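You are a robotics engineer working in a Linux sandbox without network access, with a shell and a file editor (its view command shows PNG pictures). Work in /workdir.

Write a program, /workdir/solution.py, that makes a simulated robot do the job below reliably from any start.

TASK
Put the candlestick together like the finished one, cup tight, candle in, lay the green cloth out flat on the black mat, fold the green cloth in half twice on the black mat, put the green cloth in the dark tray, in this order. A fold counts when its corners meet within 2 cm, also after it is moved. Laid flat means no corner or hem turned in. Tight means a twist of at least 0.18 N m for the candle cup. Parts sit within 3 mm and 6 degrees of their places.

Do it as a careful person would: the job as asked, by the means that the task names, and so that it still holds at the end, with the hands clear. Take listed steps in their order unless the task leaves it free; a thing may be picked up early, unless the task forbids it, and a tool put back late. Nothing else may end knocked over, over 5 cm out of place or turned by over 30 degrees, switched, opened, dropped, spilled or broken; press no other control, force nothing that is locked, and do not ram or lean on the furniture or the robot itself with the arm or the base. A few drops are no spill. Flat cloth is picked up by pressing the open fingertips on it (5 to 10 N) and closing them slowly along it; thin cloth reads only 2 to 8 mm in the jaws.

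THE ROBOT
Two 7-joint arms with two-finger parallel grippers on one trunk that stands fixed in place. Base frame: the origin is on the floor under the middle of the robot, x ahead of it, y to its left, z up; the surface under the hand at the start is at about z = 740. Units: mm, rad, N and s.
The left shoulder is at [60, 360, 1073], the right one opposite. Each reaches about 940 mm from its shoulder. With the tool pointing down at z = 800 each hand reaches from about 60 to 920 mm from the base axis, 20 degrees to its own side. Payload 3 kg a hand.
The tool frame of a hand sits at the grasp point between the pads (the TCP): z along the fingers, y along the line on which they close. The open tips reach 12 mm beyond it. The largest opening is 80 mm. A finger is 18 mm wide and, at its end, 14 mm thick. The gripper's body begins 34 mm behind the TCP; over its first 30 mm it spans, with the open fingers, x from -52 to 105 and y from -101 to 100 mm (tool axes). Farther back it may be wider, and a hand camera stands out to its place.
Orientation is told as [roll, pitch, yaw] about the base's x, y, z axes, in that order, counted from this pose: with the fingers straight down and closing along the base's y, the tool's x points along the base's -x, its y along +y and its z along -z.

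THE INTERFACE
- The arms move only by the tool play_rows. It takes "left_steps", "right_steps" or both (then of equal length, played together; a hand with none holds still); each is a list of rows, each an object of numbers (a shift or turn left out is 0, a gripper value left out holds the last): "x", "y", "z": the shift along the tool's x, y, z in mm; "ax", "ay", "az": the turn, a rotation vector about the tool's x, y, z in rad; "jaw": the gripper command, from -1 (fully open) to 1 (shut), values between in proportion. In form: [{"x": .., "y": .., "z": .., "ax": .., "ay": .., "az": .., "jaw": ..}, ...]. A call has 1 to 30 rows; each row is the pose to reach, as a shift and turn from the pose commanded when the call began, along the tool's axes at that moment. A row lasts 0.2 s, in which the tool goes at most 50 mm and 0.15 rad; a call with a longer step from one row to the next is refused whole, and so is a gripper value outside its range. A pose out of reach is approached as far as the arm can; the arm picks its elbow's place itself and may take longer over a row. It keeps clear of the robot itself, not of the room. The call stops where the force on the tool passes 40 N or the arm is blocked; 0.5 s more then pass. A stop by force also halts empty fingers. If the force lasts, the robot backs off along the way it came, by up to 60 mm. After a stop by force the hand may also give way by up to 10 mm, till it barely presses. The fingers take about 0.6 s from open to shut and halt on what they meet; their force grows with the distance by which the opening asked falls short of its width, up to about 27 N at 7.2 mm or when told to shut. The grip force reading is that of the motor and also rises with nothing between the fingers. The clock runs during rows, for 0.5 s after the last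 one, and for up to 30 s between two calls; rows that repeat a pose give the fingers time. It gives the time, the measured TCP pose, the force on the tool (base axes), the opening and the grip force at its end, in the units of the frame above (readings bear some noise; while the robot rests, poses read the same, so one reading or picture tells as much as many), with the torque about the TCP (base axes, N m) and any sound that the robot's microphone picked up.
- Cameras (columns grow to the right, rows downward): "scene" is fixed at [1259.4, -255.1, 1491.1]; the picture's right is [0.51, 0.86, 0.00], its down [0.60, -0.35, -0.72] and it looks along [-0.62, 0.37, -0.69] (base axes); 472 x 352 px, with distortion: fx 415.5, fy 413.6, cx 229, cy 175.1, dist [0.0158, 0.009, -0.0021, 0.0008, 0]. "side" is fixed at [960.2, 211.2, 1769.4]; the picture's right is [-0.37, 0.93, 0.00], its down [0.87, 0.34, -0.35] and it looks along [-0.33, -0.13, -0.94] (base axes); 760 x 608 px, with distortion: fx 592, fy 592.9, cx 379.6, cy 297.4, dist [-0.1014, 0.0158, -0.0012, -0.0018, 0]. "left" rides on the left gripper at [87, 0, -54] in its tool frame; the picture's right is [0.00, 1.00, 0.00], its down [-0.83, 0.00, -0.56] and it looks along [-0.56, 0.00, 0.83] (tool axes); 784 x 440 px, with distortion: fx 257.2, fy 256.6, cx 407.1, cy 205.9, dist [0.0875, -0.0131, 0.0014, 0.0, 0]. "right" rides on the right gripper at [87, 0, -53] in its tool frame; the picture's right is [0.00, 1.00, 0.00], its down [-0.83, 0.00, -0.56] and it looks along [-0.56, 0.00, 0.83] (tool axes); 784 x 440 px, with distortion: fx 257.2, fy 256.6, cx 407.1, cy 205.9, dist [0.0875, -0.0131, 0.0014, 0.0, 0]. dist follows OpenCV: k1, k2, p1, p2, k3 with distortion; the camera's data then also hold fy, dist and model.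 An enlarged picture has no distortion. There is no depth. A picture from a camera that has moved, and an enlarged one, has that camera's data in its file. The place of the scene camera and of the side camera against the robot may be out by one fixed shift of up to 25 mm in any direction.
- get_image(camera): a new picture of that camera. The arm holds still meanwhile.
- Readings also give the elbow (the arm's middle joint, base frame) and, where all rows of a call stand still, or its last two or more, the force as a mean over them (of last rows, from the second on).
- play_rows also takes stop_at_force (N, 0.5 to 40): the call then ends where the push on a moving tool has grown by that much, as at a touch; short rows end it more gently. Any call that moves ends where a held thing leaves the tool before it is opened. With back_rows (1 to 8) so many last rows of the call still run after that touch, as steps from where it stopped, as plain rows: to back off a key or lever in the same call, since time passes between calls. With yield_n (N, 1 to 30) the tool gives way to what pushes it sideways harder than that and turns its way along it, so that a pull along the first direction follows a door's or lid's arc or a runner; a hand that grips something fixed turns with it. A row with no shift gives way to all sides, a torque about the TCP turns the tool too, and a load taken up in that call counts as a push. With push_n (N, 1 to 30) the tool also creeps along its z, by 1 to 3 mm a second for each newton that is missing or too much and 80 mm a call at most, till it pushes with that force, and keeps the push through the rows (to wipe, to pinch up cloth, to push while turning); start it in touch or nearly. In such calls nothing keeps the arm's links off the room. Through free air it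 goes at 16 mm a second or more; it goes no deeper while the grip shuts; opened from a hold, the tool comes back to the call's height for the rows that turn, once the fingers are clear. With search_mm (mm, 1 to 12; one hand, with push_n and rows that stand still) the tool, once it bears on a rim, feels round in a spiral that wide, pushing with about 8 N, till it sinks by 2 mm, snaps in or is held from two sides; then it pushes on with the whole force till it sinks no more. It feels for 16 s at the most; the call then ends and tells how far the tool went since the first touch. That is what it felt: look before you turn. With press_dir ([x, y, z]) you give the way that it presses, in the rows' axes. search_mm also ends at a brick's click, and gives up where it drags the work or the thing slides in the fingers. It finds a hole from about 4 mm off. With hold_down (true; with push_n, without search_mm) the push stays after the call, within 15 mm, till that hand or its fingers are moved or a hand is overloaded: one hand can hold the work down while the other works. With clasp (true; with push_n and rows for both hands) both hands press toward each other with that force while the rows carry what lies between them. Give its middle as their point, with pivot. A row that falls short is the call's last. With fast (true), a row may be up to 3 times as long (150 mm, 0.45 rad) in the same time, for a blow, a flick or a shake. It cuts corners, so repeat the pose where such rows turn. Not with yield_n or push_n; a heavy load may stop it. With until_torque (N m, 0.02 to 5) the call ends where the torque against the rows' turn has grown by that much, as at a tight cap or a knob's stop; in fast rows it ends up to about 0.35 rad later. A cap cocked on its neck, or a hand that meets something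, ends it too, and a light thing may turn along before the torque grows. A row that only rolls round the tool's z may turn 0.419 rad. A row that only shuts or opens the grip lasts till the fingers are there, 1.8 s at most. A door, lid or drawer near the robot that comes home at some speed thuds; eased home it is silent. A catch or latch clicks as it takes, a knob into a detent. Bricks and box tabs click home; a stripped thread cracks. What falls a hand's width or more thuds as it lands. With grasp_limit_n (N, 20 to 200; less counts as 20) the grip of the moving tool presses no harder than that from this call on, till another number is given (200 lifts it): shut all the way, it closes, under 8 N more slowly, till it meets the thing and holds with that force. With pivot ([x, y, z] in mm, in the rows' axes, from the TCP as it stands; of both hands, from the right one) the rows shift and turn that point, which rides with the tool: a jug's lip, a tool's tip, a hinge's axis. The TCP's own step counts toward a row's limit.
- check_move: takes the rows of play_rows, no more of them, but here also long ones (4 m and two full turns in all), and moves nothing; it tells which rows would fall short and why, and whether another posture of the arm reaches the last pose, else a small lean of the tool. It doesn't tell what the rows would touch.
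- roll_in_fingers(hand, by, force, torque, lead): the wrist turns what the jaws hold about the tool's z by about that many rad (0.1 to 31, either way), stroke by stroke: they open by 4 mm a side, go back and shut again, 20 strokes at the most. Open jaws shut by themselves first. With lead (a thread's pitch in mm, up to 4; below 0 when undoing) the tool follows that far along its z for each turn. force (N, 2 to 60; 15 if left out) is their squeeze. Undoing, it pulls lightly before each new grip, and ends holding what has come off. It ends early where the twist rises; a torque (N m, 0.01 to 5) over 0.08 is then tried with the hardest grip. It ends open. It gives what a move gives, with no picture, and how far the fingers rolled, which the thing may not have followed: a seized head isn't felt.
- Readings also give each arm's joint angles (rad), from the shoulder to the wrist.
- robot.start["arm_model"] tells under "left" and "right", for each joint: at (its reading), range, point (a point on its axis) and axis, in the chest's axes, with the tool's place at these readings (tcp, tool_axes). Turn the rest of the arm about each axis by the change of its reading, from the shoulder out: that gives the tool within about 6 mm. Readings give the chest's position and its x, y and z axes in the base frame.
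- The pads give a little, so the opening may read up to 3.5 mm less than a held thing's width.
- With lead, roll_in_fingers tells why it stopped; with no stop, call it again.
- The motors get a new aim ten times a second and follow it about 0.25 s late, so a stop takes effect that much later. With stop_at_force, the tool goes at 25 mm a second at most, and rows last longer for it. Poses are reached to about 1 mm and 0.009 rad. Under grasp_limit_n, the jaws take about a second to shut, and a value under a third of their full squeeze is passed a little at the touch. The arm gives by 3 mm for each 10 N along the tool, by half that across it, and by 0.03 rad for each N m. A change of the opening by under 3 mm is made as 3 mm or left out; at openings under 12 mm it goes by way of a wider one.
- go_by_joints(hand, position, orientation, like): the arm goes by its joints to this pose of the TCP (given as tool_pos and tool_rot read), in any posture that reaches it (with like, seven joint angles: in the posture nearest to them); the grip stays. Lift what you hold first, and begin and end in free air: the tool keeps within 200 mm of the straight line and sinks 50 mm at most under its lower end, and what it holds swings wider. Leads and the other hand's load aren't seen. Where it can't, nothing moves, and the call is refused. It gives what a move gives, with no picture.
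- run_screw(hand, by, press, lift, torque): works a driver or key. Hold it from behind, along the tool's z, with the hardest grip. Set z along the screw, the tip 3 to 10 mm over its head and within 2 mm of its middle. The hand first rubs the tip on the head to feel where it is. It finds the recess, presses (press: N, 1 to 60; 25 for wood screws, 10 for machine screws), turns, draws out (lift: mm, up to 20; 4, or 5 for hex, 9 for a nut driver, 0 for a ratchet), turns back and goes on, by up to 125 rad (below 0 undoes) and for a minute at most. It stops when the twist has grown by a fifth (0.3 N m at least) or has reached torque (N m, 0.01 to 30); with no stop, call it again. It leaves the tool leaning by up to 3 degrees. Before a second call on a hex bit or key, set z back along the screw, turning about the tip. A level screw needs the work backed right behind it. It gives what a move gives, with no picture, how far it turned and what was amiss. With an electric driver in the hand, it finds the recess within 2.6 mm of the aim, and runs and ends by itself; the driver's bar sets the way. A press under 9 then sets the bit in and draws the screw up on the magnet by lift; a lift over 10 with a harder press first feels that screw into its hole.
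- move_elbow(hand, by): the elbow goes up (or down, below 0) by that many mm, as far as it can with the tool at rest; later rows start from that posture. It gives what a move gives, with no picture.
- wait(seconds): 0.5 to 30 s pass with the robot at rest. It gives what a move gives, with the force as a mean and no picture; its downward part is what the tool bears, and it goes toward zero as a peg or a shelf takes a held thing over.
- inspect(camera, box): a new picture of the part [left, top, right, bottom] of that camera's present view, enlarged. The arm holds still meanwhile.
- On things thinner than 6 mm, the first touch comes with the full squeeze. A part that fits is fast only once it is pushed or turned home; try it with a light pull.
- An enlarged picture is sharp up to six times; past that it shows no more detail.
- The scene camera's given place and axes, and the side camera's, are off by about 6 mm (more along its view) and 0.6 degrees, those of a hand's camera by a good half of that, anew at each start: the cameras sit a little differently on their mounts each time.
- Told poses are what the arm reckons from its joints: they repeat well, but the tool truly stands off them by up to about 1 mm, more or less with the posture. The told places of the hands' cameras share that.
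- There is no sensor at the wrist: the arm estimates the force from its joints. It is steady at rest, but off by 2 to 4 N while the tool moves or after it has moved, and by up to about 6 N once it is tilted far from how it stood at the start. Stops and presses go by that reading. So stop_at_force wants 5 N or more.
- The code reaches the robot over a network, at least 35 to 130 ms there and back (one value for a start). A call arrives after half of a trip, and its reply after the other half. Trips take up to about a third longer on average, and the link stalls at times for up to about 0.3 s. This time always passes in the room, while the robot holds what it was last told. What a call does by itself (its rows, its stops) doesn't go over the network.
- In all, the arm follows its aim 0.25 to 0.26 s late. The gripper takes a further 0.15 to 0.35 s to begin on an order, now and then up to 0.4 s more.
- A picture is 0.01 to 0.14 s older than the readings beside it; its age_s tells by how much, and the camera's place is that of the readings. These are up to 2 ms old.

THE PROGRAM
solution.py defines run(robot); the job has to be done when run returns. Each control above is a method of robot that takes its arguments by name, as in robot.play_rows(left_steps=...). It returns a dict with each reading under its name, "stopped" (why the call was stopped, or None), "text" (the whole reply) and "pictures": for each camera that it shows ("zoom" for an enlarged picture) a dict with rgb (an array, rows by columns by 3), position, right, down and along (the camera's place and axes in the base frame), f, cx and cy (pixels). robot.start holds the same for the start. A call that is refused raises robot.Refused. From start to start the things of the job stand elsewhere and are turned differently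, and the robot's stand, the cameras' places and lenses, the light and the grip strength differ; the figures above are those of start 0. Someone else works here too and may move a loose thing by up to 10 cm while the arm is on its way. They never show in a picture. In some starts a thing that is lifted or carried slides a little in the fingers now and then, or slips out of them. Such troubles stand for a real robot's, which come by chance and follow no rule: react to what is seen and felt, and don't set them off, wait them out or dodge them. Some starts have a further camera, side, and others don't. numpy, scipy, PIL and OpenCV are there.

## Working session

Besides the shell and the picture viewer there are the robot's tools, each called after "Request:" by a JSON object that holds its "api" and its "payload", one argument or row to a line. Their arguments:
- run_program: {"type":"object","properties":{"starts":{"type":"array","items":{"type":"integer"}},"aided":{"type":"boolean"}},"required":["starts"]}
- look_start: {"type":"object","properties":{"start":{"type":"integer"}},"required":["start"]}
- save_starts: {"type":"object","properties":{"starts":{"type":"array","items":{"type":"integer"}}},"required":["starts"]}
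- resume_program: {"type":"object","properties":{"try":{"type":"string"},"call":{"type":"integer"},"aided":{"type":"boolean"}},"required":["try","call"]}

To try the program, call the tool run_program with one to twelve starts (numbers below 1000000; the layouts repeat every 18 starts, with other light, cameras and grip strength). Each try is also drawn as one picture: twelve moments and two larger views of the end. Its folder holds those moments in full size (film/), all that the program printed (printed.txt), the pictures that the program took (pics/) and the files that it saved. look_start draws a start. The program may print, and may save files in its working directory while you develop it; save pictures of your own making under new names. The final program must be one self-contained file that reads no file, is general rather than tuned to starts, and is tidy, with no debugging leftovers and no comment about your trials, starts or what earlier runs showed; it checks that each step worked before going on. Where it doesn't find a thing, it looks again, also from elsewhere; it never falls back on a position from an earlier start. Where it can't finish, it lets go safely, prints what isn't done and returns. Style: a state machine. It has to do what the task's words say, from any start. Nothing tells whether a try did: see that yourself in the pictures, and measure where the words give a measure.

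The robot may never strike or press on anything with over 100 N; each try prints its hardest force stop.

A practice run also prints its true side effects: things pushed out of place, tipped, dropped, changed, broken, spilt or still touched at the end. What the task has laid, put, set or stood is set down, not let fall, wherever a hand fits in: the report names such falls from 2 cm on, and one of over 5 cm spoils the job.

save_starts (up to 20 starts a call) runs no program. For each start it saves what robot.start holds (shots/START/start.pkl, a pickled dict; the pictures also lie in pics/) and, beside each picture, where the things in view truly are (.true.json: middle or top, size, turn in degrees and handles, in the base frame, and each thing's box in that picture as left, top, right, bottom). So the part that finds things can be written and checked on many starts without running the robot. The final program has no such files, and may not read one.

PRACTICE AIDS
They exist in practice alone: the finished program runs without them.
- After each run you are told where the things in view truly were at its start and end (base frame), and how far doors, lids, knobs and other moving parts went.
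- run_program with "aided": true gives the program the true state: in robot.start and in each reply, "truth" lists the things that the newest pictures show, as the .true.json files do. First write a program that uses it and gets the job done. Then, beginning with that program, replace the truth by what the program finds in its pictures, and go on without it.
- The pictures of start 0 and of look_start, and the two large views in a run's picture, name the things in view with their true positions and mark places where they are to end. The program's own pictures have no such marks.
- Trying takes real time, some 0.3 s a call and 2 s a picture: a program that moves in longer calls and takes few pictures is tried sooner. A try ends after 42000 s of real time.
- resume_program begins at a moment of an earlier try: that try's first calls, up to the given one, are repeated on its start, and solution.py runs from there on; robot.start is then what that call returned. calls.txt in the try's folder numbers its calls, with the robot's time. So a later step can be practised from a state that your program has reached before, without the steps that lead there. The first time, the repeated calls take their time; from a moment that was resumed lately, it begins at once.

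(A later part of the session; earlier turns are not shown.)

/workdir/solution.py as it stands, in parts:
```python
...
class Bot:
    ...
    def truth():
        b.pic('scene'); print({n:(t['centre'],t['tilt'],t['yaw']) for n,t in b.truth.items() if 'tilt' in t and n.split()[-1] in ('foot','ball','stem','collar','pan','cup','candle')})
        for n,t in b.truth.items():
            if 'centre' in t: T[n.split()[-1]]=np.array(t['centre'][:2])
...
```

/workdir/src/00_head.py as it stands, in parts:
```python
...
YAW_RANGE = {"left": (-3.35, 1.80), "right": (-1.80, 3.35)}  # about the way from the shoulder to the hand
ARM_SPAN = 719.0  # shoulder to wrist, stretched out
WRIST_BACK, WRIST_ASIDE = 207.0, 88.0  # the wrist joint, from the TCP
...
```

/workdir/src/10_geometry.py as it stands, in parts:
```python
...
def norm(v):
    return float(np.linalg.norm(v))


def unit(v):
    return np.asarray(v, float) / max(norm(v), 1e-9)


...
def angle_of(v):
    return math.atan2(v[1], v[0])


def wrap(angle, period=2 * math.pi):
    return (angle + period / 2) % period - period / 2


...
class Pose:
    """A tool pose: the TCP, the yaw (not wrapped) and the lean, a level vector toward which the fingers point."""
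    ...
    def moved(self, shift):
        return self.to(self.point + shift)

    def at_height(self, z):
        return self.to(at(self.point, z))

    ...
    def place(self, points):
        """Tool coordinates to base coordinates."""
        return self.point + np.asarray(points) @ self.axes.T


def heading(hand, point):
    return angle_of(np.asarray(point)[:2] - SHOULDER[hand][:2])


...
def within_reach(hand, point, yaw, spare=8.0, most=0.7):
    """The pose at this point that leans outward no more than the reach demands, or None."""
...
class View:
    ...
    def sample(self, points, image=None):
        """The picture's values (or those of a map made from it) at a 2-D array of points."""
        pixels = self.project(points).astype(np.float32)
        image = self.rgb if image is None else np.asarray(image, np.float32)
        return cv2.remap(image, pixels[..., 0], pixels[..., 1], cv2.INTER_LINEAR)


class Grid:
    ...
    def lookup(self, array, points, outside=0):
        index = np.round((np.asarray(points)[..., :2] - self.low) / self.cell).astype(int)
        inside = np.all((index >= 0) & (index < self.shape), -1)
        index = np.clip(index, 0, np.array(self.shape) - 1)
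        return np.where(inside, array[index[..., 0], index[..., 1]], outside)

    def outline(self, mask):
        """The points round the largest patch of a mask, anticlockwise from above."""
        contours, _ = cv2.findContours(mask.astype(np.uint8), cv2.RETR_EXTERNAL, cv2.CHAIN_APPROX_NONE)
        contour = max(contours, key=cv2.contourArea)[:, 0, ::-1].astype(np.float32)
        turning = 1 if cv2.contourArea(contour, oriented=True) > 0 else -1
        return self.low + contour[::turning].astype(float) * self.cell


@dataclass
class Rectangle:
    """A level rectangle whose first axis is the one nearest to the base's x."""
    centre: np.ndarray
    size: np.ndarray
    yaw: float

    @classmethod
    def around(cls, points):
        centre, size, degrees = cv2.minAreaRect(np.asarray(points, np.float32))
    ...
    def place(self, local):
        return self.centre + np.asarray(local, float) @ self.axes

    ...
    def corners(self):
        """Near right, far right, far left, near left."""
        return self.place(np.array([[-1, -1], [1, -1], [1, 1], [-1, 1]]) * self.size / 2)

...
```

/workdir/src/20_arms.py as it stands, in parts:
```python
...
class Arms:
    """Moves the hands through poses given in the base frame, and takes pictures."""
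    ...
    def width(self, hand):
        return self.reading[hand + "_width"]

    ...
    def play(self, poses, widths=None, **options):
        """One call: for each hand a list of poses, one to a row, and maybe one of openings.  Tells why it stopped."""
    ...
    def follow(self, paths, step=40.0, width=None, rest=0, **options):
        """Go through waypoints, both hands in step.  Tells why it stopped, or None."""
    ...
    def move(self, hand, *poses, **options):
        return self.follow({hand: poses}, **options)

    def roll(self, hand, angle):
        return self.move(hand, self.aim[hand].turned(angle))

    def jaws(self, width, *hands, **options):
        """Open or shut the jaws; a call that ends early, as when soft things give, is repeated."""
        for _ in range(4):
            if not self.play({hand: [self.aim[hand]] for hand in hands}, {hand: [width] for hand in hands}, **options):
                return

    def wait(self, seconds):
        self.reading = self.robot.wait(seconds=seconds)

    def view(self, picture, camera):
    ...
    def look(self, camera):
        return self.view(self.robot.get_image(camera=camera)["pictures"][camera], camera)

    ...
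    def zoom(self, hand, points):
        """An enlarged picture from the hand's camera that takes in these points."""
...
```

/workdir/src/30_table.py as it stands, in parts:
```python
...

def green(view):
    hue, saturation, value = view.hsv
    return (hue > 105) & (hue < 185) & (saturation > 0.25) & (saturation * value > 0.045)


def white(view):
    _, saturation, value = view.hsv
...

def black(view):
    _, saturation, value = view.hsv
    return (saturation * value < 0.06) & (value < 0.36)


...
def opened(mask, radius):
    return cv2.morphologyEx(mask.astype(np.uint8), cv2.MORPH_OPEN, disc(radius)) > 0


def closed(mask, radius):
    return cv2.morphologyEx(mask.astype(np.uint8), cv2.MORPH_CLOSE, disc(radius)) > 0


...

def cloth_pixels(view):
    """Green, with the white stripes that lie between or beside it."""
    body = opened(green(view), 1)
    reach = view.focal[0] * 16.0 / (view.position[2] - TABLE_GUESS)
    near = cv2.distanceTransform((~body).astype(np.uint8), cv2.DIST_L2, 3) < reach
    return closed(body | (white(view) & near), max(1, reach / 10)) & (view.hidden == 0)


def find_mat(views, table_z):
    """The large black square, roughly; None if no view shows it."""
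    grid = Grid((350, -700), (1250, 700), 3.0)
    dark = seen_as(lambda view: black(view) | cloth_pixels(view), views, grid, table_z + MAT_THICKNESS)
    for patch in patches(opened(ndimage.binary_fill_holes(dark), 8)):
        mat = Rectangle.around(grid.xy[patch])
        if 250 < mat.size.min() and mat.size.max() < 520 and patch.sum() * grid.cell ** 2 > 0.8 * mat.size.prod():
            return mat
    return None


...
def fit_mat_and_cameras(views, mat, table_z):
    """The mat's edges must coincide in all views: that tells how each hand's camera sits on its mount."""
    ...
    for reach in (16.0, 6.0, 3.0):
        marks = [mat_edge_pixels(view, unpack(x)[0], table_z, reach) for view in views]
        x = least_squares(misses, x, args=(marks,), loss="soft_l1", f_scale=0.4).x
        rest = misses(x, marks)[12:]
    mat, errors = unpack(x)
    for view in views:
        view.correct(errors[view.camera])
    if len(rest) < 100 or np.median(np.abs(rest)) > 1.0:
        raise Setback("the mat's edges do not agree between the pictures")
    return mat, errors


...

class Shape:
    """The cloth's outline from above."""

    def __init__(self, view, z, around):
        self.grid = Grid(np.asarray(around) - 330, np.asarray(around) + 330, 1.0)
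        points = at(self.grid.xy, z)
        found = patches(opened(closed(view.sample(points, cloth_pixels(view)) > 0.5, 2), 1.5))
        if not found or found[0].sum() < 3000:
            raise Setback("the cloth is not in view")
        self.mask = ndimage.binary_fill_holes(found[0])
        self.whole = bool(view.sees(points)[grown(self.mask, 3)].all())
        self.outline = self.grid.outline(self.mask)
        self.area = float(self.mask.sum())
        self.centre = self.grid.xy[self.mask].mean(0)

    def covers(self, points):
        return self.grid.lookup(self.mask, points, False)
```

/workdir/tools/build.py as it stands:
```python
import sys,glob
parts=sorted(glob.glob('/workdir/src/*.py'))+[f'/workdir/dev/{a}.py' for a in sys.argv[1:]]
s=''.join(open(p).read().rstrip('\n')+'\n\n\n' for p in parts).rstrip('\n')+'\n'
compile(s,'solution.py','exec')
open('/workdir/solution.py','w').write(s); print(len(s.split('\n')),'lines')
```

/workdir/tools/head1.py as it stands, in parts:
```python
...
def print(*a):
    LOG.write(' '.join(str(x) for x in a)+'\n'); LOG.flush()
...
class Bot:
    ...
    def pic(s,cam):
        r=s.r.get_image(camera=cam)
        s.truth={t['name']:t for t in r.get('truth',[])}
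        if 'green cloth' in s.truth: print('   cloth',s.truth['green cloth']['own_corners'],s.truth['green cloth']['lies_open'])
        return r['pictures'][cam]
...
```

View /workdir/view/a.png

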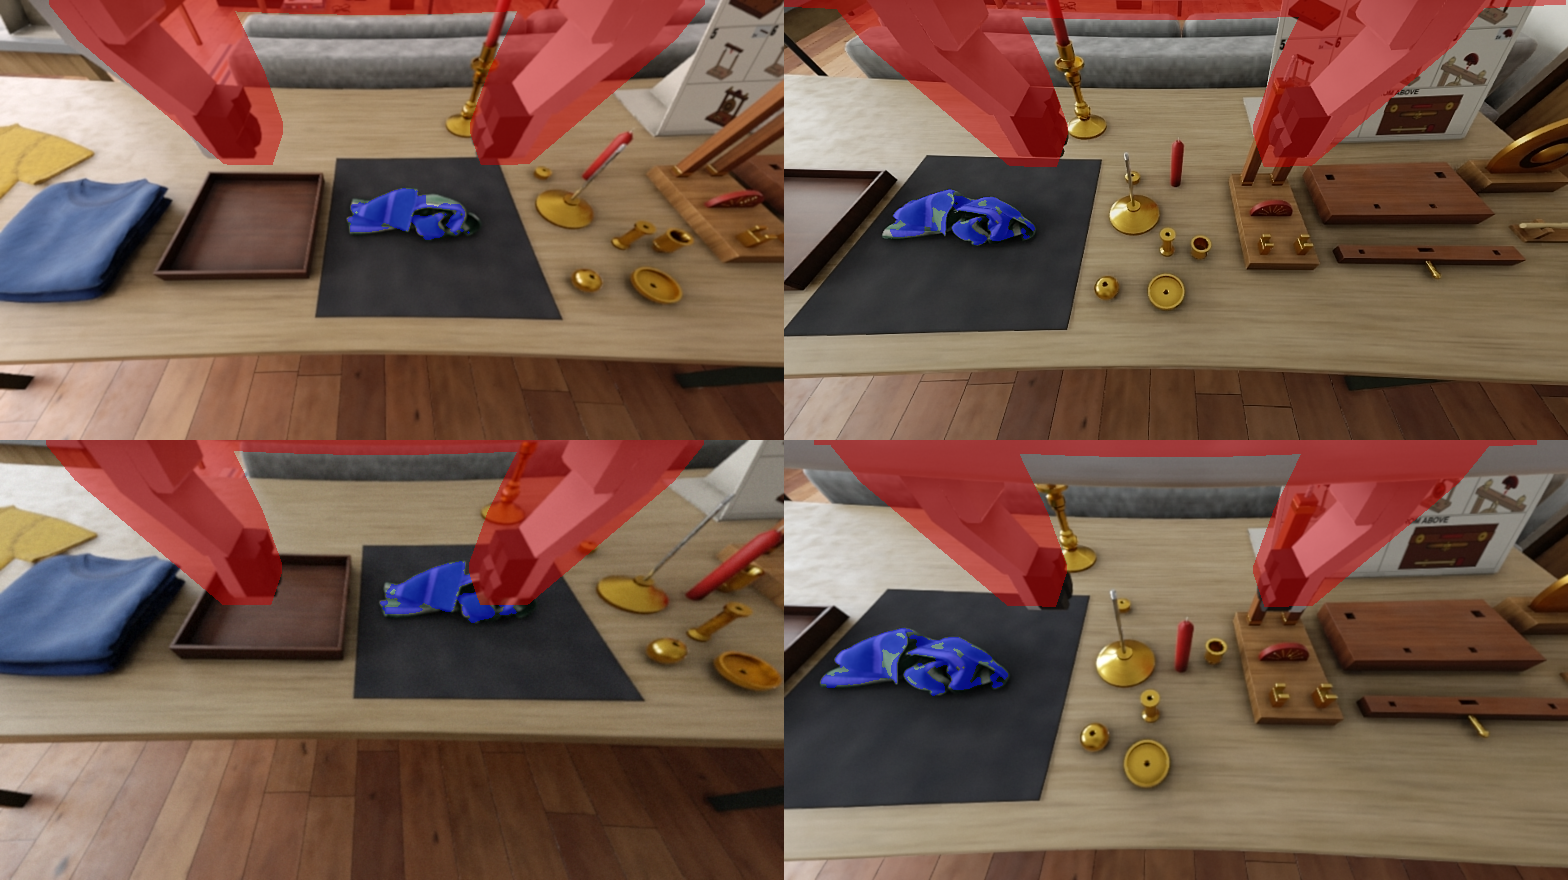

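```bash
cd /workdir; python - <<'E'
p='/workdir/src/30_table.py'; s=open(p).read()
a=s.index('def green(view)'); b=s.index('def black(view)')
s=s[:a]+'''def green(view):
    hue, saturation, value = view.hsv
    return (hue > 100) & (hue < 178) & (saturation > 0.2) & (saturation * value > 0.03)


'''+s[b:]
a=s.index('def cloth_pixels'); b=s.index('def find_mat')
s=s[:a]+'''def cloth_pixels(view):
    """Green, with the white stripes that lie between or beside it."""
    hue, saturation, value = view.hsv
    body = opened(green(view), 1)
    reach = view.focal[0] * 16.0 / (view.position[2] - TABLE_GUESS)
    gap = cv2.distanceTransform((~body).astype(np.uint8), cv2.DIST_L2, 3)
    mat_level = value[black(view) & (gap > reach) & (gap < 3 * reach)]
    bright = value > 1.6 * (np.median(mat_level) if len(mat_level) > 50 else 0.2)
    stripes = bright & ((saturation < 0.17) | ((hue > 55) & (hue < 190))) & (gap < reach)
    return closed(body | stripes, max(1, reach / 8)) & (view.hidden == 0)


'''+s[b:]
s=s.replace('''    def covers(self, points):
        return self.grid.lookup(self.mask, points, False)
''','''    def covers(self, points):
        return self.grid.lookup(self.mask, points, False)

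    def tips(self, bluntest=2.45):
        """The places where the outline juts out."""
        ring = ndimage.gaussian_filter1d(self.outline, 1.5, axis=0, mode="wrap")
        back, ahead = np.roll(ring, 22, 0) - ring, np.roll(ring, -22, 0) - ring
        angles = np.arctan2(ahead[:, 0] * back[:, 1] - ahead[:, 1] * back[:, 0], (back * ahead).sum(1)) % (2 * math.pi)
        sharpest = ndimage.minimum_filter1d(angles, 25, mode="wrap")
        tips = []
        for k in np.flatnonzero((angles == sharpest) & (angles < bluntest)):
            inward = unit(unit(back[k]) + unit(ahead[k]))
            near = self.outline[np.arange(k - 10, k + 11) % len(ring)]
            tips.append(Tip(near[np.argmin(near @ inward)], angle_of(inward), angles[k]))
        return tips
''').replace('''class Shape:''','''@dataclass
class Tip:
    """A point of the cloth's outline, with the way into the cloth and the angle between its two sides."""
    point: np.ndarray
    inward: float
    angle: float


class Shape:''')
open(p,'w').write(s)
E
cat > dev/lib.py <<'E'
import time as _time, sys as _sys, traceback as _tb
STARTS=[[546.9, 179.5, 1081.0], [503.3, 237.9, 984.0], [531.1, 264.3, 994.3], [599.8, 357.1, 1027.2], [628.7, 208.8, 1005.8], [649.5, 241.4, 1083.2], [544.0, 266.3, 1034.1], [646.2, 227.4, 1089.8], [591.4, 168.0, 984.3], [476.9, 203.0, 1015.7], [470.5, 206.8, 1028.1], [578.8, 224.2, 1091.5], [488.5, 215.4, 990.8], [652.1, 199.1, 1008.7], [555.9, 170.2, 1036.3], [479.8, 198.8, 1085.2], [625.7, 274.0, 1054.8], [611.1, 245.1, 990.0]]
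def which(robot): return int(np.argmin(np.linalg.norm(np.array(STARTS)-robot.start['left_tool_pos'],axis=1)))
np.set_printoptions(suppress=True,precision=1,linewidth=200)
_T0=_time.time()
def log(*a):
    with open('log.txt','a') as f: print(*a,file=f)
class Spy:
    def __init__(s,robot):
        s.r=robot; s.start=robot.start; s.Refused=robot.Refused; s.n=0; s.truth={}; s.clock=0; s.note(robot.start)
    def note(s,r):
        if r.get('truth'): s.truth={t['name']:t for t in r['truth']}
    def __getattr__(s,name):
        f=getattr(s.r,name)
        def g(**k):
            s.n+=1; r=f(**k); s.note(r); s.clock=r.get('clock',s.clock)
            opts={a:b for a,b in k.items() if not a.endswith('_steps')}
            line=f'  #{s.n} {name} {opts} t={s.clock} rt={_time.time()-_T0:.0f}'
            for h in HANDS:
                if h+'_steps' in k: line+=f" |{h[0]} n{len(k[h+'_steps'])} {r[h+'_tool_pos']} {r[h+'_tool_rot']} F{r[h+'_ft_force']} T{r[h+'_torque']} w{r[h+'_width']} g{r[h+'_gripper_force']}"
            extra=[l for l in r['text'].split('\n') if l and not l.startswith(('clock','left_','right_','chest','left joints','right joints'))]
            if name not in('get_image','inspect') and extra: line+=' >> '+' / '.join(extra)[:400]
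            log(line); return r
        return g
E
cat > dev/cloth1.py <<'E'
L=275.0
class Bench:
    def __init__(self, robot):
        self.arms=Arms(robot); self.spy=robot; self.table_z=TABLE_GUESS; self.shots=0
    @property
    def mat_z(self): return self.table_z+MAT_THICKNESS
    def park(self,*hands):
        self.arms.follow({h:[Pose([540,(400 if h=='left' else -300),1070],self.arms.aim[h].yaw)] for h in hands},step=44)
    def overhead(self,hand,xy,height=400.0):
        pose=Pose(np.zeros(3),math.pi if hand=='right' else -math.pi,(0.4,0))
        return pose.to(at(xy,self.table_z+height)-pose.place([87,0,-54]))
    def survey(self,full):
        a=self.arms
        views=[a.view(a.reading['pictures'][h],h) for h in HANDS]
        self.mat=find_mat(views,self.table_z); c=self.mat.centre
        a.follow({h:[a.aim[h].at_height(1070)] for h in HANDS},width=80)
        self.park('right')
        for p in [self.overhead('left',c+[-15,20]),Pose(at(c+[-60,230],1030),-1.57),Pose(at(c+[-150,300],1040),0)]:
            a.move('left',p); views.append(a.look('left'))
        self.park('left')
        poses=[Pose(at(c+[-130,-130],1030),0),Pose(at(c+[-20,-170],1040),1.57),self.overhead('right',c+[-15,-20])]
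        if full: poses=[Pose(at(c+[-10,-150],1040),-1.2),Pose(at(c+[-130,-130],1030),0),Pose(at(c+[-130,-330],1030),0),Pose(at(c+[-10,-430],1050),1.57),self.overhead('right',c+[30,-310],370)]+poses[1:]
        for p in poses:
            a.move('right',p); views.append(a.look('right'))
        self.mat,a.camera_error=fit_mat_and_cameras(views,self.mat,self.table_z)
        log('mat',self.mat,{h:np.r_[e[:3],e[3:]*1000] for h,e in a.camera_error.items()})
    def shape(self,label,shift=(-15,0),hand='right'):
        a=self.arms; c=self.mat.centre
        a.move(hand,self.overhead(hand,c+shift),step=44,width=80)
        v=a.zoom(hand,at(Rectangle(c,self.mat.size+70,self.mat.yaw).corners(),self.mat_z))
        s=Shape(v,self.mat_z+3,c); t=self.spy.truth.get('green cloth',{})
        log(label,'area',round(s.area/L/L,2),'truth',t.get('own_corners'),t.get('lies_open'))
        im=np.ascontiguousarray(v.sample(at(s.grid.xy,self.mat_z+3)))
        px=lambda p:tuple(int(q) for q in (np.asarray(p)[:2]-s.grid.low)[::-1])
        for p in s.outline[::4]: cv2.circle(im,px(p),0,(255,255,0))
        for p in s.tips(): cv2.circle(im,px(p.point),5,(255,0,0)); cv2.line(im,px(p.point),px(p.point+15*way(p.inward)),(255,0,0))
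        for p in t.get('own_corners',[]): cv2.drawMarker(im,px(p),(255,0,255),cv2.MARKER_TILTED_CROSS,8)
        im=np.ascontiguousarray(im[::-1,::-1][110:-110,110:-110]); cv2.putText(im,f"{label} {s.area/L/L:.2f} {t.get('lies_open')} #{self.spy.n}",(3,30),0,0.5,(255,255,0),1)
        self.shots+=1; cv2.imwrite(f'top_{self.shots:02d}.png',im[:,:,::-1])
        return s
    def grip_pose(self,hand,point,inward,like):
        yaw=like+wrap(inward-math.pi/2-like,math.pi)
        p=within_reach(hand,at(point,self.mat_z+TIP),yaw,spare=3)
        return p or Pose(at(point,self.mat_z+TIP),yaw)
    def pinch(self,poses,opening,press=7):
        a=self.arms
        a.follow({h:[p.moved(UP*110),p.moved(UP*10)] for h,p in poses.items()},width=opening)
        a.follow({h:[p.moved(UP*3)] for h,p in poses.items()},step=10)
        ws=[opening]*4+list(np.linspace(opening,0,8)[1:])+[0]*3
        a.play({h:[a.aim[h]]*len(ws) for h in poses},{h:ws for h in poses},push_n=press)
        a.jaws(0,*poses)
        a.follow({h:[a.aim[h].moved(UP*40)] for h in poses},step=15)
        log('pinched',{h:a.width(h) for h in poses})
        return all(a.width(h)>0.9 for h in poses)
    def drop(self,opening,*hands,low=3):
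        a=self.arms
        a.follow({h:[a.aim[h].at_height(self.mat_z+TIP+low+9*norm(a.aim[h].lean))] for h in hands},step=10)
        a.jaws(opening,*hands)
        a.follow({h:[a.aim[h].moved(UP*30),a.aim[h].moved(UP*120-[50,0,0])] for h in hands},step=30)
    def carry(self,paths,step=35):
        a=self.arms
        for i in range(3):
            r=a.follow(paths,step=step)
            if not r: return
            log('carry stopped',r); paths={h:p[-1:] for h,p in paths.items()}
    def trail(self,tip,V,keep):
        a=self.arms; c=self.mat.centre; z=self.mat_z
        self.park('right')
        p=self.grip_pose('left',tip.point+V['inset']*way(tip.inward),tip.inward,-0.9)
        if not self.pinch({'left':p},V['opening']): log('MISSED'); a.jaws(40,'left'); return False
        start,end=c+[-170,-160],c+[80,160]
        yaw=p.yaw+wrap(angle_of(start-end)-tip.inward)
        if not -3.6<yaw<1.3: yaw=p.yaw+wrap(yaw-p.yaw,math.pi)
        if not -3.6<yaw<1.3: yaw=p.yaw
        self.carry({'left':[Pose(at(p.point,z+200),p.yaw),Pose(at(start,z+395),yaw)]},44)
        self.carry({'left':[Pose(at(start+0.2*(end-start),z+345),yaw),Pose(at(end,z+35),yaw)]},30)
        if not keep: self.drop(40,'left',low=8); self.park('left')
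        return True
    def two(self,inward,V,outward,span=None):
        """both hands hold; inward: {hand: angle}"""
        a=self.arms; c=self.mat.centre; z=self.mat_z
        l,r=a.aim['left'],a.aim['right']; d=norm((l.point-r.point)[:2]); turn=wrap(math.pi/2-angle_of(l.point-r.point))
        side=-1 if outward else 1
        want={'left':angle_of([side*V['diag'],-1]),'right':angle_of([side*V['diag'],1])}
        yaw={h:a.aim[h].yaw+turn+wrap(want[h]-inward[h]-turn) for h in HANDS}
        y0=c[1]-5
        def pair(x,h,d): 
            out={}
            for hand,sg in (('left',1),('right',-1)):
                out[hand]=within_reach(hand,[x,y0+sg*d/2,z+h],yaw[hand],most=1.0) or Pose([x,y0+sg*d/2,z+h],yaw[hand],way(heading(hand,[x,y0+sg*d/2])))
            return out
        def go(ps,step): self.carry({h:[p[h] for p in ps] for h in HANDS},step)
        x0=c[0]-150 if outward else c[0]-60
        go([{h:a.aim[h].at_height(z+170) for h in HANDS},pair(x0,330,max(d-10,190))],40)
        d=max(d-10,190)
        st=a.follow({h:[p] for h,p in pair(x0,330,span or 390).items()},step=5,stop_at_force=5)
        d=norm((a.pose('left').point-a.pose('right').point)[:2]); log('stretched',st,round(d),a.width('left'),a.width('right'))
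        self.spy.inspect(camera='scene',box=[100,20,400,244]); log('hang',self.spy.truth.get('green cloth',{}).get('own_corners'))
        d-=6 if st else 0
        if outward:
            go([pair(c[0]-185,285,d),pair(c[0]-140,250,d),pair(c[0]+85,30,d)],30)
        else:
            go([pair(c[0]+135,300,d)],40); a.wait(0.5)
            go([pair(c[0]+85,245,d),pair(c[0]-115,45,d),pair(c[0]-150,22,d)],V['speed'])
        self.drop(V['opening'],*HANDS); self.park('left')
def run(robot):
    k=which(robot); spy=Spy(robot); b=Bench(spy); a=b.arms
    V=dict(opening=[30,40,24][k%3],inset=[22,30,14,12,20,24][k%6],diag=[1,0][k//3%2],speed=[30,44][k%2]); log(V)
    try:
        b.survey(True)
        s=b.shape('start'); tips=s.tips()
        far=sorted(tips,key=lambda t:-norm(t.point-s.centre))
        t=far[0] if k%2 else next(t for t in far if norm(t.point-far[0].point)>120)
        b.trail(t,dict(V,opening=44,inset=22),False)
        held=a.aim['left'].point
        for i in range(2):
            s=b.shape('after0'); end=b.mat.centre+[80,160]
            t=max(s.tips(),key=lambda t:norm(t.point-end))
            if b.trail(t,V,True): break
        s=b.shape('after1',(-25,-55)); A=a.aim['left'].point[:2]
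        t=min(s.tips(),key=lambda t:abs(norm(t.point-A)-(L-20))+25*max(0,t.angle-1.6))
        p=b.grip_pose('right',t.point+V['inset']*way(t.inward),t.inward,1.2); log('E',t,norm(t.point-A))
        b.pinch({'right':p},V['opening'])
        ly=a.aim['left'].yaw; inw=angle_of(s.centre-A); inw+=wrap(ly+math.pi/2-inw,math.pi)
        b.two({'left':inw,'right':t.inward},V,True)
        for i in range(2):
            s=b.shape('after2' if i==0 else 'after3'); 
            pairs=[(p,q) for p,q in itertools.permutations(s.tips(),2) if p.point[1]>q.point[1]+80 and max(p.point[0],q.point[0])<800]
            p,q=min(pairs,key=lambda x:abs(norm(x[0].point-x[1].point)-L)+60*sum(abs(t.angle-1.6) for t in x)+0.3*sum(t.point[0] for t in x))
            log('pair',p,q)
            ps={h:b.grip_pose(h,t.point+V['inset']*way(t.inward),t.inward,y) for h,t,y in(('left',p,0.3),('right',q,-0.3))}
            a.move('right',Pose(ps['right'].point+[0,-40,250],ps['right'].yaw),step=44)
            if not b.pinch(ps,V['opening']): log('MISSED'); a.jaws(40,*HANDS); a.follow({h:[a.aim[h].moved(UP*150)] for h in HANDS}); b.park('left'); continue
            b.two({'left':p.inward,'right':q.inward},V,False,span=L+10)
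            break
        b.shape('end')
    except Exception:
        log(_tb.format_exc()); print(_tb.format_exc()[-300:])
E
python tools/build.py lib cloth1
```

```text
807 lines
```

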